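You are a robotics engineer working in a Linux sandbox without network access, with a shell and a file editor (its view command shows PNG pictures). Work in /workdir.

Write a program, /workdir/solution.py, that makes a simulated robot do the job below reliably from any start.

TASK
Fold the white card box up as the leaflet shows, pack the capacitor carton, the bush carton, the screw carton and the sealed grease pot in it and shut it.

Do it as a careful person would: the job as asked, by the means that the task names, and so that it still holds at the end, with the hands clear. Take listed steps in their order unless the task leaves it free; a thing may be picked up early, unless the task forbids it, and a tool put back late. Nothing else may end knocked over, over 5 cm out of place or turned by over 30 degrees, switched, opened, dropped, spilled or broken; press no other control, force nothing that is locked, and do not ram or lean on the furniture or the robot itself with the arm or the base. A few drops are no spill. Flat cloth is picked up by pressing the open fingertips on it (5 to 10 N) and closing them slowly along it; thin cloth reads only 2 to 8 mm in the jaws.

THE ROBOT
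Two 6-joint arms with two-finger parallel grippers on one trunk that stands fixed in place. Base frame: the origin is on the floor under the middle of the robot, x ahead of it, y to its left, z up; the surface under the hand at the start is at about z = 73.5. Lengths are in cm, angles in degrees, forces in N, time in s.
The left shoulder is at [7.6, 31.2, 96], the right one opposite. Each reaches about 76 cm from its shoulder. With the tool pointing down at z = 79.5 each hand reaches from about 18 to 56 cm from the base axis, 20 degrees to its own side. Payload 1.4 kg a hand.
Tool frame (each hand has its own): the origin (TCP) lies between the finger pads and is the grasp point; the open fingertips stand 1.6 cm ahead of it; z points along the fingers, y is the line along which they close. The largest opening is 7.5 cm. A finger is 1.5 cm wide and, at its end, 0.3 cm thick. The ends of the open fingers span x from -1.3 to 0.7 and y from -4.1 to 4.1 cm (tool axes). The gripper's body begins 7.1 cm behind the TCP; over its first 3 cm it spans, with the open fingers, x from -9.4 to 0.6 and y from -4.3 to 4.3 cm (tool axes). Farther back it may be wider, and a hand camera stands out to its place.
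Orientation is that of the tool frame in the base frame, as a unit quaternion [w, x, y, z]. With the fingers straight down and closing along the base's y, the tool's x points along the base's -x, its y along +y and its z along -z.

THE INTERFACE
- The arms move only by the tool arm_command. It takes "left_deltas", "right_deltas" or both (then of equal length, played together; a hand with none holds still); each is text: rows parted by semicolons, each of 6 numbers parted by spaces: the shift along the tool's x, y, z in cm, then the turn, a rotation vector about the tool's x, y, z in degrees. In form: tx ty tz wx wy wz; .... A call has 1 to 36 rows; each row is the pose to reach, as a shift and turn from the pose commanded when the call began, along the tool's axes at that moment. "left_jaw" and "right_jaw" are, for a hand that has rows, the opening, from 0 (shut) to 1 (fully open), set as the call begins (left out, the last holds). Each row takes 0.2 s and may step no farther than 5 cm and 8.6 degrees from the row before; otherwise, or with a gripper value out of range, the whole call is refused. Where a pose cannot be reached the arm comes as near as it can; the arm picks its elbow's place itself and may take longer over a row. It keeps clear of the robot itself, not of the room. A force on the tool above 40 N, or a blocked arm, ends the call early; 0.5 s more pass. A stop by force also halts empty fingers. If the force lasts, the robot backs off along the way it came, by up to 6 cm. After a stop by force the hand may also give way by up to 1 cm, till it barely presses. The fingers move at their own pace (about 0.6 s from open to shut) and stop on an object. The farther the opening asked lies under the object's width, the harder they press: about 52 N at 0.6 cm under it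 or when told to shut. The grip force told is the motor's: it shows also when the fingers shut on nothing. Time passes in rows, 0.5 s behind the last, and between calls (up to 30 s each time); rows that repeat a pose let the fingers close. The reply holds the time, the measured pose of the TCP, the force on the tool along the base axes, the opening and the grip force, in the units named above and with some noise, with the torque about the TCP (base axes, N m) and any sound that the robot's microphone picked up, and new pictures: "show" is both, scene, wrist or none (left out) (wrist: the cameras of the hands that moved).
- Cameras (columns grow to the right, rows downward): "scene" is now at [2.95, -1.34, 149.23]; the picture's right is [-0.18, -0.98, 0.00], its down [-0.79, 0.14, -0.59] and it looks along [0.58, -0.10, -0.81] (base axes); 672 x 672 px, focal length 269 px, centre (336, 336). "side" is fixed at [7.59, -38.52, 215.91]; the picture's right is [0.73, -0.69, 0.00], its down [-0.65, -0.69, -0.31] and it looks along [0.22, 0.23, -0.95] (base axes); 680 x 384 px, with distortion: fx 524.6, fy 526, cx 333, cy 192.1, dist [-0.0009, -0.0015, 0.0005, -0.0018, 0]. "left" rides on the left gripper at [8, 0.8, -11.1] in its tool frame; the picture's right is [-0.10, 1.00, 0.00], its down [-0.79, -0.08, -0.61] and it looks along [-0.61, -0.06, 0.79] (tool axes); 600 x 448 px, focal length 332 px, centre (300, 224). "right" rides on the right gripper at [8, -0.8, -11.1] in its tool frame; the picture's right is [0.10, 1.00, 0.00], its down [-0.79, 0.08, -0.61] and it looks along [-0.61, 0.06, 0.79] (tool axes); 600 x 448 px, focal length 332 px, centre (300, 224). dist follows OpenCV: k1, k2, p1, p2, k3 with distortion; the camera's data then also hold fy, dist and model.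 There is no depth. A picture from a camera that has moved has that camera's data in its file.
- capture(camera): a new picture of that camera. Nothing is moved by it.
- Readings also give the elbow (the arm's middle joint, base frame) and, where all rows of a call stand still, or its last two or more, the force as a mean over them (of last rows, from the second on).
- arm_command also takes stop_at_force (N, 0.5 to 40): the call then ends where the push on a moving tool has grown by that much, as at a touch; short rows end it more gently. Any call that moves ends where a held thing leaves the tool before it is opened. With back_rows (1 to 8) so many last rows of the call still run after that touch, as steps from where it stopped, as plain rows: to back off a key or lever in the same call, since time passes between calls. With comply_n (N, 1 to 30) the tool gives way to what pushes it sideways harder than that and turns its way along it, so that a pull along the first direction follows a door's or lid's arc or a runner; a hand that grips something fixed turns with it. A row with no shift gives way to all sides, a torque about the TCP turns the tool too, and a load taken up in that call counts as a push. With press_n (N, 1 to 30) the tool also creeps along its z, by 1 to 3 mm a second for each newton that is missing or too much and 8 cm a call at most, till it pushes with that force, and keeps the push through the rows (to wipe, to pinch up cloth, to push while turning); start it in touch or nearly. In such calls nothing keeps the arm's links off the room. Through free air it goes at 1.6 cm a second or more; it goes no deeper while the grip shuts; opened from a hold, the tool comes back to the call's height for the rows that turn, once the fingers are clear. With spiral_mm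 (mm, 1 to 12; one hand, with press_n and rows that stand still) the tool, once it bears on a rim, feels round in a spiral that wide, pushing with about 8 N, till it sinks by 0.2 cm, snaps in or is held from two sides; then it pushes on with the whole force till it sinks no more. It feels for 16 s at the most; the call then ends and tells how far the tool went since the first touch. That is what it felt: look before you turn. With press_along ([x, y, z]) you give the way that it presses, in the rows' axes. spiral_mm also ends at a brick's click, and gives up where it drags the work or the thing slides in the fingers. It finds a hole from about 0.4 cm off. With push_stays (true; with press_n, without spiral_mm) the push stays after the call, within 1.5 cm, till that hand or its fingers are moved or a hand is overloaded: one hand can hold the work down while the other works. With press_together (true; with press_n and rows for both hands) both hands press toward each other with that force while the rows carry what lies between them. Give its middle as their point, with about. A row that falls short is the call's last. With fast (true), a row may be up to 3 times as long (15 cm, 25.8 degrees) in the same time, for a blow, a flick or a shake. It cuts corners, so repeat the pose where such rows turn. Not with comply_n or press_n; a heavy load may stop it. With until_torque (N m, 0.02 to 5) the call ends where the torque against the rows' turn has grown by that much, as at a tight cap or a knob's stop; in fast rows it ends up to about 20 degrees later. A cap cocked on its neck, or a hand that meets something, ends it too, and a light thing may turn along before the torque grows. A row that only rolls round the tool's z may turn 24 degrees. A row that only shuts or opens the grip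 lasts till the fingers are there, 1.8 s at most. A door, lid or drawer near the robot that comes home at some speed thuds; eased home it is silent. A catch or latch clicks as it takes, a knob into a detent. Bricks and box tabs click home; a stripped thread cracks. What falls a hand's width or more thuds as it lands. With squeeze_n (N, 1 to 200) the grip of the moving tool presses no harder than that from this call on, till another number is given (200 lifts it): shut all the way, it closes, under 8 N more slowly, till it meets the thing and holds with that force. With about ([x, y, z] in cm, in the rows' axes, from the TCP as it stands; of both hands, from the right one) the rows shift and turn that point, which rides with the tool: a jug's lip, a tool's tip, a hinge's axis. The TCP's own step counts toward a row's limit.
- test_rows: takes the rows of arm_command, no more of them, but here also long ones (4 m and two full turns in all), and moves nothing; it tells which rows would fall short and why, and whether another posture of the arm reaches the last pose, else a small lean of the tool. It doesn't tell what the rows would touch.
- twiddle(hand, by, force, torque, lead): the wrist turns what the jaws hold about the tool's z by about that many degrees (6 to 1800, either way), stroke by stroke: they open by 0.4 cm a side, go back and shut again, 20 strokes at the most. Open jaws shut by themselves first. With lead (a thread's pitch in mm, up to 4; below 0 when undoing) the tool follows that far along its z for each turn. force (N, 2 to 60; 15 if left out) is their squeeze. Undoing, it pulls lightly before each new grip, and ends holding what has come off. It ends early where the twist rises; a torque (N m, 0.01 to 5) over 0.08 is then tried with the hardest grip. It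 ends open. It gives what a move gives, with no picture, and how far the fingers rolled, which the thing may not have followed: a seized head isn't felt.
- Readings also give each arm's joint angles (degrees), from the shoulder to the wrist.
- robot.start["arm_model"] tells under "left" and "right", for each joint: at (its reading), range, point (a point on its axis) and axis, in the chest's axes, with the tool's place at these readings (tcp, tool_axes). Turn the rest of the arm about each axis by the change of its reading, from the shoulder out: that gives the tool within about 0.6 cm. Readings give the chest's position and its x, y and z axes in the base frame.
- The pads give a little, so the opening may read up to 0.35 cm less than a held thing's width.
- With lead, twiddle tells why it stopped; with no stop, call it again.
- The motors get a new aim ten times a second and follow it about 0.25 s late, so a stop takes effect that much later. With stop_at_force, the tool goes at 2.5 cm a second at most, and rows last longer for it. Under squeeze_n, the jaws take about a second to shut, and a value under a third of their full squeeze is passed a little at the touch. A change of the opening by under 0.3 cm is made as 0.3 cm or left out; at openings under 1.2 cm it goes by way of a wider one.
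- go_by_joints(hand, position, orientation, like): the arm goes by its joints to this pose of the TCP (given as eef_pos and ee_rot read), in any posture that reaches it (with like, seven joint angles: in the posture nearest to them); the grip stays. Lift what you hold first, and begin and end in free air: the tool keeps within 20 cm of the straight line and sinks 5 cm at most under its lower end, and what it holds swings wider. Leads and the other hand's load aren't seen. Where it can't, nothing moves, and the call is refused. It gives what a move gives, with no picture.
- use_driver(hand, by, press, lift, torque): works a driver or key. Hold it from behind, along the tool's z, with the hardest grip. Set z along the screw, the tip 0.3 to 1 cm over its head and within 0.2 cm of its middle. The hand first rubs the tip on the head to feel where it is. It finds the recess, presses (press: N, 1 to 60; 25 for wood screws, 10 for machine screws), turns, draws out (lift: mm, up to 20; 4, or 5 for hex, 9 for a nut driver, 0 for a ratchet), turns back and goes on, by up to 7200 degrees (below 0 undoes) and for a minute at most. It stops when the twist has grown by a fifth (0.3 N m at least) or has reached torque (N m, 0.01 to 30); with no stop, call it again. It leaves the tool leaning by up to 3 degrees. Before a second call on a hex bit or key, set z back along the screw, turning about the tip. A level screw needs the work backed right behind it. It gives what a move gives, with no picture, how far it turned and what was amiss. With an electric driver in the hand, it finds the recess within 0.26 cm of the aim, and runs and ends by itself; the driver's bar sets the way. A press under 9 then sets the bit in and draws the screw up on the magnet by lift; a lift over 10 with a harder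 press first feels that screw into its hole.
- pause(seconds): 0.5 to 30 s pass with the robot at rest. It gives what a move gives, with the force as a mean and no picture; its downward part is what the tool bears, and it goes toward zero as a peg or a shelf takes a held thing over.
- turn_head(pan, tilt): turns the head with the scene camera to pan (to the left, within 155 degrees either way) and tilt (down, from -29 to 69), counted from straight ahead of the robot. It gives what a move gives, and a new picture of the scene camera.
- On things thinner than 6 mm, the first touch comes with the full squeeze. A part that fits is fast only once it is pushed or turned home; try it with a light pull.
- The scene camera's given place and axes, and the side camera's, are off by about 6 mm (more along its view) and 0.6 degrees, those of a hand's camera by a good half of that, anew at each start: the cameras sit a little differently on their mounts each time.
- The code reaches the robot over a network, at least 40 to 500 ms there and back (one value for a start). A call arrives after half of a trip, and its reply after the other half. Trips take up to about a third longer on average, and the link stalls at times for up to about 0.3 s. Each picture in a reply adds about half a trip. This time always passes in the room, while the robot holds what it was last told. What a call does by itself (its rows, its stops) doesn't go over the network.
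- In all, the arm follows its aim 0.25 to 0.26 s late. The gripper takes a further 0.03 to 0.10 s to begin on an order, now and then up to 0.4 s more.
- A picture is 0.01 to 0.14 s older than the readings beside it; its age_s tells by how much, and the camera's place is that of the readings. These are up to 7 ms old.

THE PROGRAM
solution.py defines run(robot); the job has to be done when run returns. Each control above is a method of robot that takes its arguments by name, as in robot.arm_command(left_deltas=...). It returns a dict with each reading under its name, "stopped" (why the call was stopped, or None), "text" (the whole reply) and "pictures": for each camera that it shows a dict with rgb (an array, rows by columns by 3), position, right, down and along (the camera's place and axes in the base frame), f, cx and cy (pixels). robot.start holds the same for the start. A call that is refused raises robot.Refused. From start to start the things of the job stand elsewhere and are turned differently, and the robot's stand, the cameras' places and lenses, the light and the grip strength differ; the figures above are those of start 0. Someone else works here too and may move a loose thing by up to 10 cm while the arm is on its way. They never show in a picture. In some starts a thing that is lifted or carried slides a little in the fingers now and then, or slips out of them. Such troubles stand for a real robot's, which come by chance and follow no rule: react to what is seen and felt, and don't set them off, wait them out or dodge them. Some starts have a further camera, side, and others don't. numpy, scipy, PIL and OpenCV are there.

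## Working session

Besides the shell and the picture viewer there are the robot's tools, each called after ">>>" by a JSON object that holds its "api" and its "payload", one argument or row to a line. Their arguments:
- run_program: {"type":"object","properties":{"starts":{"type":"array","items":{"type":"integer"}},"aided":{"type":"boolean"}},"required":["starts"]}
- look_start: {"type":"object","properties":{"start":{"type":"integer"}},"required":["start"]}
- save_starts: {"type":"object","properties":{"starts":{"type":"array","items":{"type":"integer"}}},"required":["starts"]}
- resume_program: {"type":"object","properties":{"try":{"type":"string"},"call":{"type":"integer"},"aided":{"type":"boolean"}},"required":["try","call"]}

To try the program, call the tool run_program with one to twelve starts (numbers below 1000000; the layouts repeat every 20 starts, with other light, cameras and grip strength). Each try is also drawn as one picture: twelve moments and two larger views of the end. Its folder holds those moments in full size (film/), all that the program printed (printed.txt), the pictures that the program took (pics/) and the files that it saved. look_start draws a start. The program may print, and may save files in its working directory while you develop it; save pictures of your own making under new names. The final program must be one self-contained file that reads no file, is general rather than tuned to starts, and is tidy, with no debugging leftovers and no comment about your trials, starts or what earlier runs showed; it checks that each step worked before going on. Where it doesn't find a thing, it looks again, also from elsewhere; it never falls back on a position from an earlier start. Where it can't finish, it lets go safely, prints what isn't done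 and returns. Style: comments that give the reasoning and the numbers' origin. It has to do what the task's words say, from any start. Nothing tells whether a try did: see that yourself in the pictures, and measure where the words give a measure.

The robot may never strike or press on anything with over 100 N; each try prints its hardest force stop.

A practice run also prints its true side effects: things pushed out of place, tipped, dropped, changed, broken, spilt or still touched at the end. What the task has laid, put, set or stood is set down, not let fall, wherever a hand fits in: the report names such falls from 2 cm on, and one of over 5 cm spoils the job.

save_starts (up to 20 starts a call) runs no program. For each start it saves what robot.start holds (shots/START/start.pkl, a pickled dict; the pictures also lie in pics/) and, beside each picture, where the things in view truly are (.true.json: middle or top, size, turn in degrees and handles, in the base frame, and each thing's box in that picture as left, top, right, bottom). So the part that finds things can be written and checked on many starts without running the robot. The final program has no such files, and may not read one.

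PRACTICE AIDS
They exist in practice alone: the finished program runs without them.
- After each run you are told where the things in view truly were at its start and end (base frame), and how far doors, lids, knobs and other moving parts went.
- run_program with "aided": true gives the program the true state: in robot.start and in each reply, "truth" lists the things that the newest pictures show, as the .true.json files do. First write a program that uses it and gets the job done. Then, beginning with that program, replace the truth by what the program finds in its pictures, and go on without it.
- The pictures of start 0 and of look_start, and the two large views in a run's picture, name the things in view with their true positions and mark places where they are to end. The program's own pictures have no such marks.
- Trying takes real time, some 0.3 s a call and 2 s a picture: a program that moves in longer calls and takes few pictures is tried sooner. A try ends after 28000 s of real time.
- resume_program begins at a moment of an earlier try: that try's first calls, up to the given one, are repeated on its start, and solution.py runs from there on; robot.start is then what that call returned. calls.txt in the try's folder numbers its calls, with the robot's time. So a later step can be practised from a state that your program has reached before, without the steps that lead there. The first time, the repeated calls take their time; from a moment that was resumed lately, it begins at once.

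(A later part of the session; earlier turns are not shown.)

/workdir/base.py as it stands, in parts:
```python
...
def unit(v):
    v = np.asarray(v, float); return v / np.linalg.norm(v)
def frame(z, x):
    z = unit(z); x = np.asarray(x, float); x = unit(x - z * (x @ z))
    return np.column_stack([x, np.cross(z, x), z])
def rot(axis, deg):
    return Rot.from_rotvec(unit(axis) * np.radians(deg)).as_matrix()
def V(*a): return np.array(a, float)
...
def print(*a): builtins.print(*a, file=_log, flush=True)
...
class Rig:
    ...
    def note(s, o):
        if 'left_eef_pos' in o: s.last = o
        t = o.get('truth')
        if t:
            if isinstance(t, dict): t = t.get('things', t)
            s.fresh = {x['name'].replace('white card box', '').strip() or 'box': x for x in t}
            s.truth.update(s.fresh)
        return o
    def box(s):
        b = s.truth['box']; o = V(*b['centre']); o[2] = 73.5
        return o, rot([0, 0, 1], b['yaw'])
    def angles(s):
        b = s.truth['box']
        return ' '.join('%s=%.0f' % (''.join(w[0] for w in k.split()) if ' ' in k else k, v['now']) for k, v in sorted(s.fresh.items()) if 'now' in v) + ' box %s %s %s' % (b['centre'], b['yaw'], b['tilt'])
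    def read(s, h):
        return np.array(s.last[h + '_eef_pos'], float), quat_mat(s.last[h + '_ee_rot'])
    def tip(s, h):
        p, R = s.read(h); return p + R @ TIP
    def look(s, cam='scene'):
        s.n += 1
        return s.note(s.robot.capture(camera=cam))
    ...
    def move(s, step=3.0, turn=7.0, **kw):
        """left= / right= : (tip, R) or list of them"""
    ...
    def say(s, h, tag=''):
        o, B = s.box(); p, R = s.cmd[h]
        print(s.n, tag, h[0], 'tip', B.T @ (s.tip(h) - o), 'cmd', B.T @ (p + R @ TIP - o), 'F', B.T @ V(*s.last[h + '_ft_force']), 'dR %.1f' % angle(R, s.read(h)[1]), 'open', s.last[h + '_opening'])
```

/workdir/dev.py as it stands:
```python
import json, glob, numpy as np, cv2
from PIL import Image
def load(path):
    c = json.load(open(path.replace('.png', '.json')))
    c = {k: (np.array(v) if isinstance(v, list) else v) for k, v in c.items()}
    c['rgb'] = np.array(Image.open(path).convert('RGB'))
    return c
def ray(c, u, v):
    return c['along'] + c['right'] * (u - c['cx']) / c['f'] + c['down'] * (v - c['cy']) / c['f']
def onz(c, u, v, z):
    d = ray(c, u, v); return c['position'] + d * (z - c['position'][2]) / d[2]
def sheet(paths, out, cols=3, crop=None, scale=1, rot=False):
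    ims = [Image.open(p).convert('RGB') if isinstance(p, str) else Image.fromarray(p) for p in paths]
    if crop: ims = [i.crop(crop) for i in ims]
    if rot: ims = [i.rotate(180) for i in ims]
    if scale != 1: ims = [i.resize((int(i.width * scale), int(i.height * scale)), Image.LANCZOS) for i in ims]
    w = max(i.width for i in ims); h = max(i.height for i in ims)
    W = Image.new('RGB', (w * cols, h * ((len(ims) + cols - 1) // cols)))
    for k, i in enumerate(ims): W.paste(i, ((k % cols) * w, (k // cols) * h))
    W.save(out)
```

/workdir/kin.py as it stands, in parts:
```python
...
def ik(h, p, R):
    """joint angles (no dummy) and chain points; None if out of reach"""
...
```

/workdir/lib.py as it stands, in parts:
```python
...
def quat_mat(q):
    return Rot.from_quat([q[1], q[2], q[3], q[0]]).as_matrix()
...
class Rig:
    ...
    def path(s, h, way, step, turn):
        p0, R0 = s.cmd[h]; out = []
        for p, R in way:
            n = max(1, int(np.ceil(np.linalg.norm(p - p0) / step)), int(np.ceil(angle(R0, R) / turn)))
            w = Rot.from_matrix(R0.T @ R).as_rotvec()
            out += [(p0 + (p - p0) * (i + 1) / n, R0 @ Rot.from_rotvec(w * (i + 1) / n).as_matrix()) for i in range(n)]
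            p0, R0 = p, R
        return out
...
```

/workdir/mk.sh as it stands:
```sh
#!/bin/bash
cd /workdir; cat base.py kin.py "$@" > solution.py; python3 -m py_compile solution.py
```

>>> {"api": "run_program", "payload": {
  "starts": [7],
  "aided": true
}}

```text
start 7: the program ran to its end; ended at 47 s after 27 calls; force stops 9, the hardest at 48 N; side effects: none; picture: runs/005_start7/film.png
truly, at the start (base frame, cm): white card box middle [45.7, -11.3, 73.6], turned -168.0 degrees; capacitor carton middle [35.4, 13.9, 75.8], turned 93.0 degrees; white card box inside top [45.8, -11.5, 73.8], turned -168.0 degrees; bush carton middle [41.1, 21.1, 75.7], turned 93.0 degrees; screw carton middle [46.4, 14.4, 75.6], turned 93.0 degrees; sealed grease pot middle [51.1, 21.6, 75.7], turned 93.0 degrees; spares board middle [42.8, 17.7, 74.1], turned 93.0 degrees; white card box right front ear middle [31.8, -2.8, 73.6], turned to -0.0 degrees (shut 90.0, open 0.0); white card box right side middle [34.2, -13.8, 73.6], turned to 0.0 degrees (shut 90.0, open 0.0); white card box inner wall middle [42.1, 5.5, 73.6], turned to -0.0 degrees (shut 90.0, open 0.0); white card box wall top middle [42.7, 2.7, 73.6], turned to -0.0 degrees (shut 90.0, open 0.0); white card box front wall middle [43.3, -0.3, 73.6], turned to -0.0 degrees (shut 90.0, open 0.0); white card box right back ear middle [36.6, -24.8, 73.6], turned to 0.0 degrees (shut 90.0, open 0.0); white card box left front ear middle [54.9, 2.2, 73.6], turned to -0.0 degrees (shut 90.0, open 0.0); white card box back wall middle [48.1, -22.4, 73.6], turned to -0.0 degrees (shut 90.0, open 0.0); white card box left side middle [57.3, -8.8, 73.6], turned to 0.0 degrees (shut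 90.0, open 0.0)
truly, at the end (base frame, cm): white card box middle [45.8, -11.4, 73.7], turned -168.0 degrees; capacitor carton middle [35.4, 13.9, 75.8], turned 93.0 degrees; white card box inside top [45.8, -11.5, 73.8], turned -168.0 degrees; bush carton middle [41.1, 21.1, 75.7], turned 93.0 degrees; screw carton middle [46.4, 14.4, 75.6], turned 93.0 degrees; sealed grease pot middle [51.1, 21.6, 75.7], turned 93.0 degrees; white card box front wall middle [43.4, -0.3, 73.7], turned to 0.0 degrees (shut 90.0, open 0.0); white card box wall top middle [42.7, 2.6, 73.7], turned to -0.0 degrees (shut 90.0, open 0.0); white card box inner wall middle [42.1, 5.5, 73.7], turned to -0.0 degrees (shut 90.0, open 0.0); white card box left front ear middle [54.9, 2.1, 73.7], turned to 0.0 degrees (shut 90.0, open 0.0); white card box left side middle [57.3, -8.9, 73.7], turned to 0.0 degrees (shut 90.0, open 0.0); white card box right front ear middle [31.9, -2.9, 73.7], turned to 0.0 degrees (shut 90.0, open 0.0); white card box right side middle [34.2, -13.9, 73.7], turned to 0.0 degrees (shut 90.0, open 0.0); white card box back wall middle [48.2, -22.5, 73.6], turned to -0.0 degrees (shut 90.0, open 0.0); white card box right back ear middle [36.6, -24.9, 73.7], turned to 0.0 degrees (shut 90.0, open 0.0); white card box left back ear middle [59.7, -19.9, 73.7], turned to 0.0 degrees (shut 90.0, open 0.0)
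truly, parts that move: white card box right front ear turns from 90 (shut) to 0 (open) degrees: -0 at the start, -0 to -0 on the way, 0 at the end; white card box right side turns from 90 (shut) to 0 (open) degrees: 0 at the start, 0 to 0 on the way, 0 at the end; white card box inner wall turns from 90 (shut) to 0 (open) degrees: -0 at the start, -0 to -0 on the way, -0 at the end; white card box wall top turns from 90 (shut) to 0 (open) degrees: -0 at the start, -0 to -0 on the way, -0 at the end; white card box front wall turns from 90 (shut) to 0 (open) degrees: -0 at the start, -0 to -0 on the way, 0 at the end; white card box right back ear turns from 90 (shut) to 0 (open) degrees: 0 at the start, 0 to 0 on the way, 0 at the end; white card box left front ear turns from 90 (shut) to 0 (open) degrees: -0 at the start, -0 to -0 on the way, 0 at the end; white card box back wall turns from 90 (shut) to 0 (open) degrees: -0 at the start, -0 to -0 on the way, -0 at the end
```

```bash
cd /workdir; cat > last.sh <<'E'
#!/bin/bash
ls -d /workdir/runs/* | sort | tail -${1:-1} | head -1
E
chmod +x last.sh; D=$(./last.sh); ls $D; cat $D/log.txt | cut -c1-170
```

```text
calls.txt
data.pkl
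film
film.png
log.txt
pics
printed.txt
solution.py
[38.04 52.03 87.05 10.99 85.48  8.36] [ 39.53  18.57 157.62 -28.03 105.37 -66.88]
2  l tip [-1.86 -7.08  3.11] cmd [-2. -7.  3.] F [ 4.49 -5.35  1.7 ] dR 0.2 open 0.0
2  r tip [12.87  4.1   5.39] cmd [12.81  4.    5.24] F [ 0.93 -0.91  1.9 ] dR 0.2 open 7.49
3  l tip [-1.98 -7.03  1.11] cmd [-2. -7.  1.] F [ 2.72 -2.11  0.9 ] dR 0.3 open 0.0
3  r tip [12.87  4.11  3.21] cmd [12.81  4.    3.24] F [-0.36 -0.74  2.3 ] dR 0.3 open 7.49
4  l tip [-2.05 -7.02  0.55] cmd [-2.  -7.   0.5] F [ 0.78 -0.68  1.1 ] dR 0.4 open 0.0
4  r tip [12.83  4.03  2.77] cmd [12.81  4.    2.74] F [1.47 0.2  1.7 ] dR 0.2 open 7.49
5  l tip [-2.06 -6.97  0.37] cmd [-2. -7.  0.] F [ 2.   -3.08  7.9 ] dR 0.2 open 0.0
5  r tip [12.88  4.12  2.49] cmd [12.81  4.    2.24] F [11.91 -3.14 28.  ] dR 0.6 open 7.46
   ! 6 stopped in row 1 (right hand): the force on the tool passed its limit at 45 N (the readings are from after the stop); the commanded pose is now the measured one ['
6  l tip [-2.01 -7.02  0.48] cmd [-2.01 -7.02  0.48] F [ 0.52 -0.42  2.7 ] dR 0.0 open 0.0
6  r tip [12.96  4.01  2.61] cmd [12.96  4.01  2.61] F [ 5.75 -1.32 11.1 ] dR 0.0 open 7.49
   ! 8 stopped in row 3 (right hand): the force on the tool passed its limit at 48 N (the readings are from after the stop); the commanded pose is now the measured one ['
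8  r tip [12.94  4.    2.57] cmd [12.94  4.    2.57] F [ 8.86 -2.09 20.3 ] dR 0.0 open 7.49
bw=-0 fw=0 iw=-0 lfe=0 ls=0 rbe=0 rfe=0 rlw=0 rs=0 wt=-0 box [45.8, -11.4, 73.7] -168.0 0
   ! 9 stopped in row 3 (right hand): the force on the tool passed its limit at 47 N (the readings are from after the stop); the commanded pose is now the measured one ['
9  r tip [12.92  3.98  2.51] cmd [12.92  3.98  2.51] F [ 5.49 -2.09 15.5 ] dR 0.0 open 7.49
bw=-0 fw=0 iw=-0 lfe=0 ls=0 rbe=0 rfe=0 rlw=0 rs=0 wt=-0 box [45.8, -11.4, 73.7] -168.0 0
   ! 10 stopped in row 3 (right hand): the force on the tool passed its limit at 46 N (the readings are from after the stop); the commanded pose is now the measured one [
10  r tip [12.9   3.97  2.48] cmd [12.9   3.97  2.48] F [ 4.15 -2.62 11.  ] dR 0.0 open 7.49
bw=-0 fw=0 iw=-0 lfe=0 ls=0 rbe=0 rfe=0 rlw=0 rs=0 wt=-0 box [45.8, -11.4, 73.7] -168.0 0
   ! 11 stopped in row 4 (right hand): the force on the tool passed its limit at 46 N (the readings are from after the stop); the commanded pose is now the measured one [
11  r tip [12.86  3.98  2.43] cmd [12.86  3.98  2.43] F [ 4.41 -3.29 12.1 ] dR 0.0 open 7.49
bw=-0 fw=0 iw=-0 lfe=0 ls=0 rbe=0 rfe=0 rlw=0 rs=0 wt=-0 box [45.8, -11.4, 73.7] -168.0 0
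   ! 12 stopped in row 5 (right hand): the force on the tool passed its limit at 48 N (the readings are from after the stop); the commanded pose is now the measured one [
12  r tip [12.8   4.    2.33] cmd [12.8   4.    2.33] F [ 5.43 -3.81 14.5 ] dR 0.0 open 7.49
bw=-0 fw=0 iw=-0 lfe=0 ls=0 rbe=0 rfe=0 rlw=0 rs=0 wt=-0 box [45.8, -11.4, 73.7] -168.0 0
   ! 14 stopped in row 5 (right hand): the force on the tool passed its limit at 44 N (the readings are from after the stop); the commanded pose is now the measured one [
14  r tip [12.77  4.02  2.24] cmd [12.77  4.02  2.24] F [ 5.93 -2.9  16.8 ] dR 0.0 open 7.49
bw=-0 fw=0 iw=-0 lfe=0 ls=0 rbe=0 rfe=0 rlw=0 rs=0 wt=-0 box [45.8, -11.4, 73.7] -168.0 0
   ! 15 stopped in row 6 (right hand): the force on the tool passed its limit at 44 N (the readings are from after the stop); the commanded pose is now the measured one [
15  r tip [12.67  4.    2.15] cmd [12.67  4.    2.15] F [ 5.53 -1.89 11.7 ] dR 0.0 open 7.49
bw=-0 fw=0 iw=-0 lfe=0 ls=0 rbe=0 rfe=0 rlw=0 rs=0 wt=-0 box [45.8, -11.4, 73.7] -168.0 0
   ! 17 stopped in row 8 (right hand): the force on the tool passed its limit at 43 N (the readings are from after the stop); the commanded pose is now the measured one [
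17  r tip [12.6   4.03  2.01] cmd [12.6   4.03  2.01] F [ 1.24 -1.39  9.3 ] dR 0.0 open 7.49
bw=-0 fw=0 iw=-0 lfe=0 ls=0 rbe=0 rfe=0 rlw=0 rs=0 wt=-0 box [45.8, -11.4, 73.7] -168.0 0
   ! 18 None ['stops so far: 9, the hardest at 48 N']
18  r tip [7.32 4.07 4.3 ] cmd [7.38 3.88 4.24] F [-1.65 -1.49 -0.8 ] dR 0.5 open 7.49
bw=-0 fw=0 iw=-0 lfe=0 ls=0 rbe=0 rfe=0 rlw=0 rs=0 wt=-0 box [45.8, -11.4, 73.7] -168.0 0
   ! 20 None ['stops so far: 9, the hardest at 48 N']
20  r tip [6.97 4.01 5.22] cmd [6.88 3.88 5.24] F [ 0.66 -0.24 -2.2 ] dR 0.6 open 7.49
bw=-0 fw=0 iw=-0 lfe=0 ls=0 rbe=0 rfe=0 rlw=0 rs=0 wt=-0 box [45.8, -11.4, 73.7] -168.0 0
   ! 21 None ['stops so far: 9, the hardest at 48 N']
21  r tip [5.91 4.05 6.2 ] cmd [5.88 3.88 6.24] F [-0.4  -0.94 -3.2 ] dR 0.9 open 7.49
bw=-0 fw=0 iw=-0 lfe=0 ls=0 rbe=0 rfe=0 rlw=0 rs=0 wt=-0 box [45.8, -11.4, 73.7] -168.0 0
   ! 23 None ['stops so far: 9, the hardest at 48 N']
23  r tip [3.87 4.03 6.86] cmd [3.88 3.88 6.74] F [2.4  0.21 1.1 ] dR 0.9 open 7.49
bw=-0 fw=0 iw=-0 lbe=0 lfe=0 ls=0 rbe=0 rfe=0 rs=0 wt=-0 box [45.8, -11.4, 73.7] -168.0 0
   ! 24 None ['stops so far: 9, the hardest at 48 N']
24  r tip [3.09 4.14 6.17] cmd [2.88 3.88 6.24] F [2.48 0.6  0.7 ] dR 0.9 open 7.49
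bw=-0 fw=0 iw=-0 lbe=0 lfe=0 ls=0 rbe=0 rfe=0 rs=0 wt=-0 box [45.8, -11.4, 73.7] -168.0 0
   ! 26 None ['stops so far: 9, the hardest at 48 N']
bw=-0 fw=0 iw=-0 lbe=0 lfe=0 ls=0 rbe=0 rfe=0 rs=0 wt=-0 box [45.8, -11.4, 73.7] -168.0 0
bw=-0 fw=0 iw=-0 lbe=0 lfe=0 ls=0 rbe=0 rfe=0 rs=0 wt=-0 box [45.8, -11.4, 73.7] -168.0 0
```

```bash
cd /workdir; cat >> kin.py <<'E'
def jac(h, p, R):
    """joint axes (columns: linear part at the TCP in m, angular part), for the readings' signs"""
    sg = 1 if h == 'right' else -1
    q, (S, E, J4, Wp) = ik(h, p, R)
    az = np.radians(q[0] * sg); n = V(-np.sin(az), np.cos(az), 0)
    d4 = unit(Wp - J4); a5 = np.cross(n, d4)
    axes = [V(0, 0, sg), n, n, n, sg * a5, sg * R[:, 2]]
    pts = [V(6, -30 * sg, 96), S, E, J4, Wp, Wp]
    return q, np.array([np.r_[np.cross(a, (p - c) / 100), a] for a, c in zip(axes, pts)]).T
E
cat base.py kin.py > lib.py; sed -i "s/^_log = .*//; s/^def print.*//" lib.py
cat > exp/e3.py <<'E'
def run(robot):
    r = Rig(robot); o, B = r.box(); X, Y, Z = B.T
    W = lambda *a: o + B @ V(*a)
    RR = rot(Y, 0) @ frame(-Z - 0.25 * Y, Y)
    r.move(right=(W(0, 3, 15), RR), right_jaw=0)
    r.move(right=(W(0, 3, 3), RR), show='wrist')
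    r.move(right=(W(0, 3, 0.6), RR), step=.5)
    for z in (.3, 0, -.3, -.6):
        r.move(right=(W(0, 3, z), RR), step=.3); r.say('right')
    r.look('right')
    for d in ((1,0),(2,0),(1,0),(0,0),(-1,0),(-2,0),(0,0),(0,1),(0,2),(0,0),(0,-1),(0,-2),(0,0)):
        r.move(right=(W(d[0], 3+d[1], -.6), RR), step=.3); r.say('right'); print(r.angles())
        if max(map(abs,d))==2: r.look('right')
    for p, R in (((16,3,6),RR),((10,-10,12),RR),((0,0,20),RR),((0,20,15),RR),((-5,5,10),rot(Z,60)@RR),((-5,5,10),rot(Z,-60)@RR),((5,0,10),rot(Y,30)@RR),((5,0,10),rot(Y,-20)@RR),((5,0,10),rot(X,-30)@RR)):
        r.move(right=(W(*p), R), show='wrist'); r.say('right')
E
./mk.sh exp/e3.py
```

```text
(no output)
```

>>> {"api": "run_program", "payload": {
  "starts": [7],
  "aided": true
}}

```text
start 7: the program ran to its end; ended at 53 s after 34 calls; force stops 0; side effects: none; picture: runs/006_start7/film.png
truly, at the start (base frame, cm): white card box middle [45.7, -11.3, 73.6], turned -168.0 degrees; capacitor carton middle [35.4, 13.9, 75.8], turned 93.0 degrees; white card box inside top [45.8, -11.5, 73.8], turned -168.0 degrees; bush carton middle [41.1, 21.1, 75.7], turned 93.0 degrees; screw carton middle [46.4, 14.4, 75.6], turned 93.0 degrees; sealed grease pot middle [51.1, 21.6, 75.7], turned 93.0 degrees; spares board middle [42.8, 17.7, 74.1], turned 93.0 degrees; white card box right front ear middle [31.8, -2.8, 73.6], turned to -0.0 degrees (shut 90.0, open 0.0); white card box right side middle [34.2, -13.8, 73.6], turned to 0.0 degrees (shut 90.0, open 0.0); white card box inner wall middle [42.1, 5.5, 73.6], turned to -0.0 degrees (shut 90.0, open 0.0); white card box wall top middle [42.7, 2.7, 73.6], turned to -0.0 degrees (shut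 90.0, open 0.0); white card box front wall middle [43.3, -0.3, 73.6], turned to -0.0 degrees (shut 90.0, open 0.0); white card box right back ear middle [36.6, -24.8, 73.6], turned to 0.0 degrees (shut 90.0, open 0.0); white card box left front ear middle [54.9, 2.2, 73.6], turned to -0.0 degrees (shut 90.0, open 0.0); white card box back wall middle [48.1, -22.4, 73.6], turned to -0.0 degrees (shut 90.0, open 0.0); white card box left side middle [57.3, -8.8, 73.6], turned to 0.0 degrees (shut 90.0, open 0.0)
truly, at the end (base frame, cm): white card box middle [45.5, -11.4, 73.7], turned -168.0 degrees; capacitor carton middle [35.4, 13.9, 75.8], turned 93.0 degrees; white card box inside top [45.5, -11.6, 73.8], turned -168.0 degrees; bush carton middle [41.1, 21.1, 75.7], turned 93.0 degrees; screw carton middle [46.4, 14.4, 75.6], turned 93.0 degrees; sealed grease pot middle [51.1, 21.6, 75.7], turned 93.0 degrees; white card box right side middle [34.0, -13.9, 73.7], turned to 0.0 degrees (shut 90.0, open 0.0); white card box back wall middle [47.9, -22.5, 73.7], turned to -0.0 degrees (shut 90.0, open 0.0); white card box right back ear middle [36.4, -24.9, 73.7], turned to 0.0 degrees (shut 90.0, open 0.0); white card box front wall middle [43.1, -0.3, 73.7], turned to 0.0 degrees (shut 90.0, open 0.0); white card box right front ear middle [31.6, -2.9, 73.7], turned to 0.0 degrees (shut 90.0, open 0.0); white card box wall top middle [42.4, 2.6, 73.6], turned to 0.0 degrees (shut 90.0, open 0.0); white card box left side middle [57.0, -8.9, 73.7], turned to 0.0 degrees (shut 90.0, open 0.0); white card box left back ear middle [59.4, -19.9, 73.7], turned to 0.0 degrees (shut 90.0, open 0.0); white card box inner wall middle [41.8, 5.4, 73.6], turned to 0.0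 degrees (shut 90.0, open 0.0); spares board middle [42.8, 17.7, 74.1], turned 93.0 degrees
truly, parts that move: white card box right front ear turns from 90 (shut) to 0 (open) degrees: -0 at the start, -0 to -0 on the way, 0 at the end; white card box right side turns from 90 (shut) to 0 (open) degrees: 0 at the start, 0 to 0 on the way, 0 at the end; white card box inner wall turns from 90 (shut) to 0 (open) degrees: -0 at the start, -0 to -0 on the way, 0 at the end; white card box wall top turns from 90 (shut) to 0 (open) degrees: -0 at the start, -0 to -0 on the way, 0 at the end; white card box front wall turns from 90 (shut) to 0 (open) degrees: -0 at the start, -0 to -0 on the way, 0 at the end; white card box right back ear turns from 90 (shut) to 0 (open) degrees: 0 at the start, 0 to 0 on the way, 0 at the end; white card box left front ear turns from 90 (shut) to 0 (open) degrees: -0 at the start, -0 to -0 on the way, 0 at the end; white card box back wall turns from 90 (shut) to 0 (open) degrees: -0 at the start, -0 to -0 on the way, -0 at the end
```

```bash
cd /workdir; D=$(./last.sh); grep -v ^bw $D/log.txt | cut -c1-150;  grep -o 'box .*' $D/log.txt | tr '\n' ' '; cat > tmp/fit.py <<'E'
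import sys; sys.path.insert(0,'.')
from lib import *
for f in sys.argv[1:]:
  for n,cmd,o in pickle.load(open(f+'/data.pkl','rb')):
    if o['stopped']: continue
    h='right'
    p,R=V(*o[h+'_eef_pos']),quat_mat(o[h+'_ee_rot'])
    q,J=jac(h,p,R); qc=ik(h,*cmd[h])[0]
    tau=-J.T@np.r_[o[h+'_ft_force'],o[h+'_wrist_torque']]
    print(n,'dq',qc-q,'tau',tau)
E
python3 tmp/fit.py $D
```

```text
4  r tip [0.1  2.93 0.52] cmd [-0.   3.   0.3] F [4.46 0.28 5.3 ] dR 0.1 open 0.0
5  r tip [0.09 2.98 0.45] cmd [-0.  3.  0.] F [ 5.5  -0.56 10.4 ] dR 0.3 open 0.0
6  r tip [0.11 3.07 0.38] cmd [-0.   3.  -0.3] F [-2.46 -1.01 14.4 ] dR 0.3 open 0.0
7  r tip [0.11 3.06 0.33] cmd [-0.   3.  -0.6] F [ 0.14  0.17 18.1 ] dR 0.6 open 0.0
9  r tip [0.19 2.93 0.33] cmd [ 1.   3.  -0.6] F [-2.18 -0.66 18.1 ] dR 1.7 open 0.0
10  r tip [0.37 2.9  0.37] cmd [ 2.   3.  -0.6] F [-3.07  0.96 17.6 ] dR 3.2 open 0.0
12  r tip [0.19 2.97 0.32] cmd [ 1.   3.  -0.6] F [ 4.24  0.22 19.1 ] dR 1.8 open 0.0
13  r tip [0.12 3.13 0.31] cmd [-0.   3.  -0.6] F [ 4.56 -0.66 18.  ] dR 0.7 open 0.0
14  r tip [0.04 3.13 0.29] cmd [-1.   3.  -0.6] F [ 6.45 -0.45 18.  ] dR 2.5 open 0.0
15  r tip [-0.03  3.16  0.28] cmd [-2.   3.  -0.6] F [ 6.76 -0.41 16.1 ] dR 4.5 open 0.0
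17  r tip [0.09 3.01 0.33] cmd [-0.   3.  -0.6] F [-1.42 -0.41 18.9 ] dR 1.0 open 0.0
18  r tip [0.08 3.34 0.35] cmd [-0.   4.  -0.6] F [-1.61 -3.24 18.1 ] dR 1.7 open 0.0
19  r tip [0.09 3.45 0.37] cmd [-0.   5.  -0.6] F [-1.27 -4.53 18.8 ] dR 3.9 open 0.0
21  r tip [0.14 2.93 0.3 ] cmd [-0.   3.  -0.6] F [ 2.67  1.48 19.  ] dR 0.6 open 0.0
22  r tip [0.14 2.78 0.3 ] cmd [-0.   2.  -0.6] F [ 3.45  2.74 16.  ] dR 2.0 open 0.0
23  r tip [0.13 2.65 0.26] cmd [-0.   1.  -0.6] F [-1.01  3.9  17.7 ] dR 4.5 open 0.0
25  r tip [0.1  3.14 0.34] cmd [-0.   3.  -0.6] F [ 3.59 -1.38 17.  ] dR 1.0 open 0.0
26  r tip [15.88  3.11  5.9 ] cmd [15.78  2.94  6.  ] F [-4.43  0.33 -1.5 ] dR 0.1 open 0.0
27  r tip [ 9.88 -9.99 11.89] cmd [  9.78 -10.06  12.  ] F [ 3.59  2.   -0.1 ] dR 0.2 open 0.0
28  r tip [-0.09  0.03 19.94] cmd [-0.22 -0.06 20.  ] F [ 9.47  1.26 -2.1 ] dR 0.4 open 0.0
29  r tip [-0.02 20.14 15.12] cmd [-0.22 19.94 15.  ] F [-5.2   1.51  0.1 ] dR 0.3 open 0.0
   ! 30 None ['right hand out of reach, approached as far as the arm can: row 4 (row 4: joint 6 at its end (1 is at the shoulder); short by 1.6 cm and
30  r tip [-1.67 14.74 13.17] cmd [-1.67 14.74 13.17] F [-8.51  0.38 -0.2 ] dR 0.0 open 0.0
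31  r tip [-5.52  4.82 10.22] cmd [-5.22  4.94 10.  ] F [ 5.37  1.21 -0.8 ] dR 0.5 open 0.0
32  r tip [4.58 0.05 9.87] cmd [ 4.78 -0.06 10.  ] F [-0.08  0.12 -3.6 ] dR 0.2 open 0.0
33  r tip [ 4.55 -0.07 10.19] cmd [ 4.78 -0.06 10.  ] F [8.2  1.53 0.  ] dR 0.5 open 0.0
34  r tip [ 4.55 -0.09 10.08] cmd [ 4.78 -0.06 10.  ] F [-7.4   0.76 -1.1 ] dR 0.4 open 0.0
box [45.7, -11.3, 73.6] -168.0 0 box [45.7, -11.3, 73.6] -168.0 0 box [45.7, -11.3, 73.6] -168.0 0 box [45.7, -11.3, 73.6] -168.0 0 box [45.7, -11.3, 73.6] -168.0 0 box [45.7, -11.3, 73.6] -168.0 0 box [45.7, -11.3, 73.6] -168.0 0 box [45.7, -11.3, 73.6] -168.0 0 box [45.7, -11.3, 73.6] -168.0 0 box [45.7, -11.3, 73.6] -168.0 0 box [45.7, -11.3, 73.6] -168.0 0 box [45.7, -11.3, 73.6] -168.0 0 box [45.7, -11.3, 73.6] -168.0 0 1 dq [ 0.13 -0.03  0.1   0.11 -0.04 -0.21] tau [-0.34 -0.99 -2.82 -2.3   0.07 -0.48]
2 dq [ 0.16 -0.16 -0.03  0.2   0.   -0.15] tau [ 0.1   0.8   0.14 -0.29 -0.08 -0.08]
3 dq [ 0.01  0.23 -0.17 -0.03  0.01 -0.22] tau [ 0.01  0.58 -0.06 -0.33 -0.   -0.05]
4 dq [-0.13  0.37 -0.12 -0.31 -0.05 -0.18] tau [-0.16  1.32 -0.5  -1.03  0.07 -0.19]
5 dq [-0.01  0.57  0.11 -0.81  0.05 -0.22] tau [-0.61  3.16  0.18 -1.31  0.14 -0.22]
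6 dq [ 0.09  0.93  0.04 -1.12  0.05 -0.11] tau [-0.28  6.36  3.99  0.58  0.05  0.09]
7 dq [ 0.03  1.07  0.45 -1.83 -0.07 -0.4 ] tau [ 0.06  7.31  3.71 -0.12 -0.06 -0.02]
9 dq [ 0.03  1.06  0.48  0.16 -0.1  -0.23] tau [-0.11  7.75  4.69  0.6  -0.03  0.06]
10 dq [ 0.1   0.91  0.81  1.5  -0.26  0.01] tau [ 0.67  7.68  4.93  0.91 -0.31  0.09]
12 dq [ 0.    1.15  0.28  0.39 -0.3  -0.26] tau [-0.15  6.91  2.49 -0.88 -0.   -0.2 ]
13 dq [ 0.01  1.08  0.37 -1.74 -0.33 -0.42] tau [-0.6   6.43  2.1  -1.12  0.08 -0.18]
14 dq [-0.15  1.02  0.37 -3.65 -0.29 -0.67] tau [-0.61  6.03  1.31 -1.77  0.07 -0.31]
15 dq [-0.18  1.05  0.12 -5.22 -0.05 -1.22] tau [-0.64  5.17  0.74 -1.99  0.07 -0.34]
17 dq [ 0.05  1.03  0.52 -1.76  0.08 -0.89] tau [-0.1   7.92  4.44  0.22  0.04  0.03]
18 dq [-0.21  1.04  0.52 -1.53  1.53 -0.86] tau [-1.24  7.72  4.51  0.39  0.46 -0.01]
19 dq [-0.39  1.01  0.49 -1.3   3.84 -0.81] tau [-1.8   7.89  4.51  0.28  0.86 -0.06]
21 dq [ 0.    0.99  0.53 -1.9   0.29 -0.34] tau [ 0.46  7.08  2.82 -0.82 -0.21 -0.16]
22 dq [ 0.24  0.94  0.63 -2.31 -1.73 -0.39] tau [ 0.88  5.76  1.91 -0.98 -0.47 -0.1 ]
23 dq [ 0.26  0.98  0.39 -2.38 -4.28 -0.3 ] tau [ 1.71  7.21  3.72 -0.08 -0.98  0.04]
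25 dq [ 0.03  1.08  0.45 -1.77 -0.34 -0.82] tau [-0.71  6.15  2.2  -0.95  0.2  -0.29]
26 dq [ 0.27 -0.01 -0.28  0.13 -0.02  0.24] tau [ 0.3   0.23  1.4   1.   -0.27  0.25]
27 dq [ 0.08  0.25 -0.64  0.49  0.14 -0.  ] tau [ 0.01 -0.38 -1.35 -0.98  0.04 -0.2 ]
28 dq [-0.01  0.57 -1.08  0.66 -0.21 -0.33] tau [-0.3  -0.97 -2.62 -2.34  0.11 -0.45]
29 dq [ 0.22  0.53 -0.62  0.18 -0.22 -0.01] tau [ 0.13  0.35  1.43  1.32 -0.06  0.18]
30 dq [ 12.34  14.78 -19.42   9.6    4.26 -27.5 ] tau [-0.26  0.57  2.22  2.08  0.07  0.31]
31 dq [-0.03 -0.74  1.82 -1.12  0.29  0.36] tau [ 0.28 -0.94 -1.76 -1.33 -0.05 -0.05]
32 dq [ 0.27 -0.59  0.48 -0.11  0.06  0.24] tau [ 0.16 -1.23 -1.05 -0.35 -0.01 -0.15]
33 dq [-0.1  -0.11  0.78 -0.29 -0.32 -0.18] tau [-0.18 -0.91 -2.3  -1.94  0.   -0.35]
34 dq [-0.13 -0.59  1.24 -0.92 -0.17 -0.03] tau [ 1.04  0.38  2.2   1.58 -0.28  0.19]
```

```bash
cd /workdir
cat > exp/e4.py <<'E'
def run(robot):
    r = Rig(robot); o, B = r.box(); X, Y, Z = B.T
    W = lambda *a: o + B @ V(*a)
    RL = frame(-Z + 0.4 * Y - 0.2 * X, -Y + X)
    RR = frame(-Z - X * np.tan(np.radians(17)) - 0.2 * Y, Y)
    off = RR[:, 1] * 3.75; off = off if off @ X < 0 else -off
    f = lambda *a: (W(*a) + off, RR)
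    def say(): print(r.n, 'finger', B.T @ (r.tip('right') - np.sign(off @ RR[:, 1]) * 3.75 * r.read('right')[1][:, 1] - o), 'F', B.T @ V(*r.last['right_ft_force']), r.angles())
    r.move(left=(W(-3, -15, 15), RL), right=f(15.3, 4, 15), left_jaw=0, right_jaw=1)
    r.move(left=(W(-3, -7, 2), RL), right=f(15.3, 4, 2), show='both')
    r.move(left=(W(-3, -7, -0.6), RL), right=f(15.3, 4, .6), step=.3); r.say('left'); say()
    for z in (0.4, 0.2, 0.05):
        r.move(right=f(15.3, 4, z), step=.3); say()
    r.look('right')
    for x in (14, 13, 12, 11, 10):
        r.move(right=f(x, 4, 0.05), step=.3); say()
    r.look('right')
    for x, z in ((10, 0.5), (10, 1), (10, 1.5), (10, 2), (10, 3), (9.5, 4), (8.5, 4.5), (7, 4.5), (6, 4), (5, 3)):
        r.move(right=f(x, 4, z), step=.3); say()
        if z in (1, 3, 4.5): r.look('right')
    r.move(right=f(5, 4, 12), show='both'); say()
    r.note(robot.pause(seconds=10)); say()
E
./mk.sh exp/e4.py
```

```text
(no output)
```

>>> {"api": "run_program", "payload": {
  "starts": [7],
  "aided": true
}}

```text
start 7: the program ran to its end; ended at 46 s after 30 calls; force stops 0; side effects: kitbox is still touched; picture: runs/007_start7/film.png
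truly, at the start (base frame, cm): white card box middle [45.7, -11.3, 73.6], turned -168.0 degrees; capacitor carton middle [35.4, 13.9, 75.8], turned 93.0 degrees; white card box inside top [45.8, -11.5, 73.8], turned -168.0 degrees; bush carton middle [41.1, 21.1, 75.7], turned 93.0 degrees; screw carton middle [46.4, 14.4, 75.6], turned 93.0 degrees; sealed grease pot middle [51.1, 21.6, 75.7], turned 93.0 degrees; spares board middle [42.8, 17.7, 74.1], turned 93.0 degrees; white card box right front ear middle [31.8, -2.8, 73.6], turned to -0.0 degrees (shut 90.0, open 0.0); white card box right side middle [34.2, -13.8, 73.6], turned to 0.0 degrees (shut 90.0, open 0.0); white card box inner wall middle [42.1, 5.5, 73.6], turned to -0.0 degrees (shut 90.0, open 0.0); white card box wall top middle [42.7, 2.7, 73.6], turned to -0.0 degrees (shut 90.0, open 0.0); white card box front wall middle [43.3, -0.3, 73.6], turned to -0.0 degrees (shut 90.0, open 0.0); white card box right back ear middle [36.6, -24.8, 73.6], turned to 0.0 degrees (shut 90.0, open 0.0); white card box left front ear middle [54.9, 2.2, 73.6], turned to -0.0 degrees (shut 90.0, open 0.0); white card box back wall middle [48.1, -22.4, 73.6], turned to -0.0 degrees (shut 90.0, open 0.0); white card box left side middle [57.3, -8.8, 73.6], turned to 0.0 degrees (shut 90.0, open 0.0)
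truly, at the end (base frame, cm): white card box middle [47.4, -11.6, 73.6], turned -161.0 degrees; capacitor carton middle [35.4, 13.9, 75.8], turned 93.0 degrees; white card box inside top [47.5, -11.8, 73.8], turned -161.0 degrees; bush carton middle [41.1, 21.1, 75.7], turned 93.0 degrees; screw carton middle [46.4, 14.4, 75.6], turned 93.0 degrees; sealed grease pot middle [51.1, 21.6, 75.7], turned 93.0 degrees; white card box front wall middle [43.7, -0.9, 73.7], turned to 0.0 degrees (shut 90.0, open 0.0); white card box wall top middle [42.7, 1.9, 73.7], turned to 0.0 degrees (shut 90.0, open 0.0); white card box inner wall middle [41.8, 4.7, 73.7], turned to -0.0 degrees (shut 90.0, open 0.0); white card box left front ear middle [54.9, 2.9, 73.7], turned to 0.0 degrees (shut 90.0, open 0.0); white card box left side middle [58.6, -7.7, 73.7], turned to 0.0 degrees (shut 90.0, open 0.0); white card box right front ear middle [32.6, -4.9, 73.7], turned to 0.0 degrees (shut 90.0, open 0.0); white card box right side middle [36.3, -15.5, 73.6], turned to -0.0 degrees (shut 90.0, open 0.0); white card box back wall middle [51.2, -22.3, 73.6], turned to -0.0 degrees (shut 90.0, open 0.0); white card box right back ear middle [40.0, -26.1, 73.7], turned to 0.0 degrees (shut 90.0, open 0.0); white card box left back ear middle [62.3, -18.4, 73.7], turned to -0.0 degrees (shut 90.0, open 0.0)
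truly, parts that move: white card box right front ear turns from 90 (shut) to 0 (open) degrees: -0 at the start, -0 to -0 on the way, 0 at the end; white card box right side turns from 90 (shut) to 0 (open) degrees: 0 at the start, 0 to 0 on the way, -0 at the end; white card box inner wall turns from 90 (shut) to 0 (open) degrees: -0 at the start, -0 to -0 on the way, -0 at the end; white card box wall top turns from 90 (shut) to 0 (open) degrees: -0 at the start, -0 to -0 on the way, 0 at the end; white card box front wall turns from 90 (shut) to 0 (open) degrees: -0 at the start, -0 to -0 on the way, 0 at the end; white card box right back ear turns from 90 (shut) to 0 (open) degrees: 0 at the start, 0 to 0 on the way, 0 at the end; white card box left front ear turns from 90 (shut) to 0 (open) degrees: -0 at the start, -0 to -0 on the way, 0 at the end; white card box back wall turns from 90 (shut) to 0 (open) degrees: -0 at the start, -0 to -0 on the way, -0 at the end
```

```bash
cd /workdir; D=$(./last.sh); sed -E 's/ [a-z]+=-?0\b//g' $D/log.txt | cut -c1-170
```

```text
3  l tip [-2.87 -7.01  0.28] cmd [-3.02 -7.1  -0.6 ] F [ 0.75 -1.28 13.9 ] dR 0.7 open 0.0
3 finger [15.34  4.06  0.68] F [-0.13  0.34  1.6 ] box [45.7, -11.4, 73.6] -168.0 0
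4 finger [15.31  4.03  0.46] F [0.05 0.71 1.3 ] box [45.7, -11.4, 73.6] -168.0 0
5 finger [15.35  4.07  0.32] F [ 5.24  2.06 14.  ] box [45.7, -11.4, 73.6] -168.0 0
6 finger [15.38  4.09  0.28] F [ 4.99  0.37 18.4 ] box [45.7, -11.4, 73.6] -168.0 0
8 finger [15.28  4.23  0.24] F [ 6.59 -0.28 21.4 ] box [45.7, -11.4, 73.6] -168.0 0
9 finger [15.19  4.28  0.18] F [ 7.9  -1.78 21.7 ] box [45.7, -11.4, 73.6] -168.0 0
10 finger [15.14  4.32  0.12] F [ 9.51 -1.92 25.7 ] box [45.8, -11.4, 73.6] -168.0 0
11 finger [15.05  4.34  0.09] F [ 9.89 -1.59 25.6 ] box [45.8, -11.4, 73.6] -168.0 0
12 finger [14.99  4.38  0.07] F [10.58 -1.23 22.6 ] box [45.8, -11.4, 73.6] -168.0 0
14 finger [14.92  4.32  0.17] F [ 4.77 -2.55 10.4 ] box [45.8, -11.4, 73.6] -168.0 0
15 finger [12.11  4.26  0.64] F [-0.01 -0.51 -3.7 ] box [47.4, -11.6, 73.6] -161.0 0
17 finger [10.07  4.01  1.45] F [-1.19 -0.77 -2.4 ] box [47.4, -11.6, 73.6] -161.0 0
18 finger [10.    3.98  1.9 ] F [-1.16 -0.16 -3.  ] box [47.4, -11.6, 73.6] -161.0 0
19 finger [10.03  3.96  2.89] F [-1.78  0.28 -2.  ] box [47.4, -11.6, 73.6] -161.0 0
21 finger [9.55 4.   3.91] F [ 0.3  -1.49 -4.  ] box [47.4, -11.6, 73.6] -161.0 0
22 finger [8.45 4.04 4.58] F [5.63 0.03 0.7 ] box [47.4, -11.6, 73.6] -161.0 0
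24 finger [7.02 4.02 4.48] F [ 4.9  -0.02 -0.5 ] box [47.4, -11.6, 73.6] -161.0 0
26 finger [6.01 4.04 3.99] F [ 3.6  -0.36  1.  ] box [47.4, -11.6, 73.6] -161.0 0
27 finger [5.12 4.   2.99] F [3.44 0.29 0.7 ] box [47.4, -11.6, 73.6] -161.0 0
29 finger [ 5.36  4.2  11.69] F [-0.77 -0.25 -2.9 ] box [47.4, -11.6, 73.6] -161.0 0
29 finger [ 5.33  4.2  11.72] F [-0.9   0.09 -1.3 ] box [47.4, -11.6, 73.6] -161.0 0
```

```bash
cd /workdir; cat > exp/e4.py <<'E'
def run(robot):
    r = Rig(robot); o, B = r.box(); X, Y, Z = B.T
    W = lambda *a: o + B @ V(*a)
    RL = frame(-Z + 0.45 * Y - 0.1 * X, -Y + .5 * X)
    RR = frame(-Z - X * np.tan(np.radians(17)) - 0.2 * Y, Y)
    off = RR[:, 1] * 3.75; off = off if off @ X < 0 else -off
    f = lambda *a: (W(*a) + off, RR)
    def say(): print(r.n, 'finger', B.T @ (r.tip('right') - np.sign(off @ RR[:, 1]) * 3.75 * r.read('right')[1][:, 1] - o), 'F', B.T @ V(*r.last['right_ft_force']), r.angles())
    r.move(left=(W(-6, -15, 15), RL), right=f(15.2, 0, 15), left_jaw=0, right_jaw=1)
    r.move(left=(W(-6, -1, 2), RL), right=f(15.2, 0, 2), show='both')
    r.move(left=(W(-6, -1, -1.3), RL), right=f(15.2, 0, .6), step=.3); r.say('left'); say()
    z0 = 0.6
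    for i in range(8):
        z0 -= 0.1
        r.move(right=f(15.2, 0, z0), step=.3); say()
        if r.last['right_ft_force'][2] > 5: break
    z0 += 0.15
    r.move(right=f(15.2, 0, z0), step=.3); say()
    r.look('right')
    for x in (14, 13, 12, 11):
        r.move(right=f(x, 0, z0), step=.3); say()
    r.look('right')
    for x, z in ((11, 0.7), (11, 1), (11, 1.5), (10.5, 2), (10, 3), (9.5, 4), (8.5, 4.5), (7, 4.5), (6, 4), (5, 3)):
        r.move(right=f(x, 0, z), step=.3); say()
        if z in (1, 3, 4.5): r.look('right')
    r.move(right=f(5, 0, 12), show='both'); say()
    r.note(robot.pause(seconds=10)); say()
E
./mk.sh exp/e4.py
```

```text
(no output)
```

>>> {"api": "run_program", "payload": {
  "starts": [7],
  "aided": true
}}

```text
start 7: the program ran to its end; ended at 46 s after 31 calls; force stops 0; side effects: kitbox is still touched; picture: runs/008_start7/film.png
truly, at the start (base frame, cm): white card box middle [45.7, -11.3, 73.6], turned -168.0 degrees; capacitor carton middle [35.4, 13.9, 75.8], turned 93.0 degrees; white card box inside top [45.8, -11.5, 73.8], turned -168.0 degrees; bush carton middle [41.1, 21.1, 75.7], turned 93.0 degrees; screw carton middle [46.4, 14.4, 75.6], turned 93.0 degrees; sealed grease pot middle [51.1, 21.6, 75.7], turned 93.0 degrees; spares board middle [42.8, 17.7, 74.1], turned 93.0 degrees; white card box right front ear middle [31.8, -2.8, 73.6], turned to -0.0 degrees (shut 90.0, open 0.0); white card box right side middle [34.2, -13.8, 73.6], turned to 0.0 degrees (shut 90.0, open 0.0); white card box inner wall middle [42.1, 5.5, 73.6], turned to -0.0 degrees (shut 90.0, open 0.0); white card box wall top middle [42.7, 2.7, 73.6], turned to -0.0 degrees (shut 90.0, open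 0.0); white card box front wall middle [43.3, -0.3, 73.6], turned to -0.0 degrees (shut 90.0, open 0.0); white card box right back ear middle [36.6, -24.8, 73.6], turned to 0.0 degrees (shut 90.0, open 0.0); white card box left front ear middle [54.9, 2.2, 73.6], turned to -0.0 degrees (shut 90.0, open 0.0); white card box back wall middle [48.1, -22.4, 73.6], turned to -0.0 degrees (shut 90.0, open 0.0); white card box left side middle [57.3, -8.8, 73.6], turned to 0.0 degrees (shut 90.0, open 0.0)
truly, at the end (base frame, cm): white card box middle [46.7, -11.7, 73.6], turned -168.0 degrees; capacitor carton middle [35.4, 13.9, 75.8], turned 93.0 degrees; white card box inside top [46.8, -11.9, 73.8], turned -168.0 degrees; bush carton middle [41.1, 21.1, 75.7], turned 93.0 degrees; screw carton middle [46.4, 14.4, 75.6], turned 93.0 degrees; sealed grease pot middle [51.1, 21.6, 75.7], turned 93.0 degrees; white card box left side middle [58.3, -9.3, 73.7], turned to 0.0 degrees (shut 90.0, open 0.0); white card box front wall middle [44.4, -0.6, 73.7], turned to 0.0 degrees (shut 90.0, open 0.0); white card box left front ear middle [56.0, 1.7, 73.7], turned to 0.0 degrees (shut 90.0, open 0.0); white card box right side middle [35.2, -14.1, 73.7], turned to 0.4 degrees (shut 90.0, open 0.0); white card box wall top middle [43.8, 2.3, 73.7], turned to -0.0 degrees (shut 90.0, open 0.0); white card box back wall middle [49.1, -22.8, 73.6], turned to 0.0 degrees (shut 90.0, open 0.0); white card box left back ear middle [60.6, -20.3, 73.7], turned to 0.0 degrees (shut 90.0, open 0.0); white card box right back ear middle [37.5, -25.1, 73.7], turned to 0.0 degrees (shut 90.0, open 0.0); white card box inner wall middle [43.2, 5.2, 73.7], turned to -0.0 degrees (shut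 90.0, open 0.0); white card box right front ear middle [32.9, -3.1, 73.7], turned to 0.0 degrees (shut 90.0, open 0.0)
truly, parts that move: white card box right front ear turns from 90 (shut) to 0 (open) degrees: -0 at the start, -0 to -0 on the way, 0 at the end; white card box right side turns from 90 (shut) to 0 (open) degrees: 0 at the start, 0 to 5.8 on the way, 0.4 at the end; white card box inner wall turns from 90 (shut) to 0 (open) degrees: -0 at the start, -0 to -0 on the way, -0 at the end; white card box wall top turns from 90 (shut) to 0 (open) degrees: -0 at the start, -0 to -0 on the way, -0 at the end; white card box front wall turns from 90 (shut) to 0 (open) degrees: -0 at the start, -0 to -0 on the way, 0 at the end; white card box right back ear turns from 90 (shut) to 0 (open) degrees: 0 at the start, 0 to 0 on the way, 0 at the end; white card box left front ear turns from 90 (shut) to 0 (open) degrees: -0 at the start, -0 to -0 on the way, 0 at the end; white card box back wall turns from 90 (shut) to 0 (open) degrees: -0 at the start, -0 to -0 on the way, 0 at the end
```

```bash
cd /workdir; cat > log.sh <<'E'
#!/bin/bash
D=$(/workdir/last.sh $1); sed -E 's/ [a-z]+=-?0\b//g' $D/log.txt | cut -c1-${W:-190}
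E
chmod +x log.sh; ./log.sh
```

```text
   ! 2 None ['left hand out of reach, approached as far as the arm can: row 7 (row 7: the arm is stretched; short by 1.1 cm and 0.0 degrees)']
3  l tip [-5.68 -1.45  0.21] cmd [-6.  -1.  -1.3] F [ 3.15 -5.37 23.5 ] dR 1.0 open 0.0
3 finger [15.11 -0.12  0.62] F [0.89 0.83 1.3 ] box [45.7, -11.3, 73.6] -168.0 0
4 finger [15.09 -0.17  0.54] F [1.24 0.55 1.1 ] box [45.7, -11.3, 73.6] -168.0 0
5 finger [15.04 -0.2   0.4 ] F [3.2  1.57 3.4 ] box [45.7, -11.3, 73.6] -168.0 0
6 finger [15.05 -0.16  0.37] F [-0.43 -0.11  4.9 ] box [45.7, -11.3, 73.6] -168.0 0
7 finger [15.05 -0.12  0.34] F [-0.17 -0.78 10.  ] box [45.7, -11.3, 73.6] -168.0 0
8 finger [15.02 -0.1   0.39] F [3.46 0.39 3.2 ] box [45.7, -11.3, 73.6] -168.0 0
10 finger [14.94 -0.01  0.32] F [6.04 0.04 8.8 ] box [45.7, -11.4, 73.6] -168.0 0
11 finger [14.86  0.04  0.28] F [ 7.41 -0.25 11.6 ] box [45.7, -11.4, 73.6] -168.0 0
12 finger [14.78  0.09  0.23] F [ 8.47 -0.06 12.7 ] box [45.7, -11.4, 73.6] -168.0 0
13 finger [14.73  0.13  0.19] F [ 9.92 -1.9  16.9 ] box [45.8, -11.4, 73.6] -168.0 0
15 finger [13.87  0.28  0.3 ] F [5.7  0.83 2.2 ] box [46.1, -11.5, 73.6] -168.0 0
16 finger [13.61  0.35  0.42] F [ 7.    1.68 -0.2 ] rs=1 box [46.4, -11.6, 73.6] -168.0 0
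18 finger [13.4   0.36  0.94] F [ 2.51 -0.23 -3.1 ] rs=6 box [46.6, -11.6, 73.6] -168.0 0
19 finger [10.7  -0.23  1.78] F [-0.84  0.38 -4.5 ] box [46.7, -11.7, 73.6] -168.0 0
20 finger [10.01 -0.27  2.88] F [ 0.08 -0.12 -2.3 ] box [46.7, -11.7, 73.6] -168.0 0
22 finger [ 9.42 -0.19  3.87] F [-0.5  -0.92 -2.5 ] box [46.7, -11.7, 73.6] -168.0 0
23 finger [ 8.43 -0.31  4.57] F [3.2  0.14 0.1 ] box [46.7, -11.7, 73.6] -168.0 0
25 finger [ 7.04 -0.24  4.5 ] F [2.6  0.67 0.5 ] box [46.7, -11.7, 73.6] -168.0 0
   ! 27 None ['right hand out of reach, approached as far as the arm can: row 2 (row 2: the arm would meet the other arm; short by 0.6 cm and 0.0 degrees)']
27 finger [ 7.05 -0.25  4.43] F [3.01 0.69 0.6 ] box [46.7, -11.7, 73.6] -168.0 0
   ! 28 None ['right hand out of reach, approached as far as the arm can: row 2 (row 2: the arm would meet the other arm; short by 0.5 cm and 0.0 degrees)']
28 finger [ 7.05 -0.26  4.43] F [ 2.5  0.7 -0.4] box [46.7, -11.7, 73.6] -168.0 0
   ! 30 None ['right hand out of reach, approached as far as the arm can: row 2 (row 2: the arm would meet the other arm; short by 1.9 cm and 0.0 degrees)', 'the right forearm leant on somet
30 finger [7.07 0.1  7.31] F [-5.   -1.39 -1.1 ] box [46.7, -11.7, 73.6] -168.0 0
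30 finger [6.86 0.07 7.36] F [ 0.76 -0.26 -1.6 ] box [46.7, -11.7, 73.6] -168.0 0
```

```bash
cd /workdir; D=$(./last.sh); grep leant $D/log.txt; python3 -c "
from dev import *
P=sorted(glob.glob('$D/pics/*.png'))[4:]
print([p[-13:] for p in P])
R=[p for p in P if 'right' in p]
S=[np.array(Image.open(p).crop((150,150,550,450)).resize((600,448))) for p in P if 'scene' in p]
sheet(R[1:5]+S,'tmp/a.png',3)
"
```

```text
   ! 30 None ['right hand out of reach, approached as far as the arm can: row 2 (row 2: the arm would meet the other arm; short by 1.9 cm and 0.0 degrees)', 'the right forearm leant on something, up to 9 N']
['/002_left.png', '002_right.png', '002_scene.png', '010_right.png', '016_right.png', '020_right.png', '024_right.png', '028_right.png', '030_right.png', '034_right.png', '035_right.png', '035_scene.png']
```

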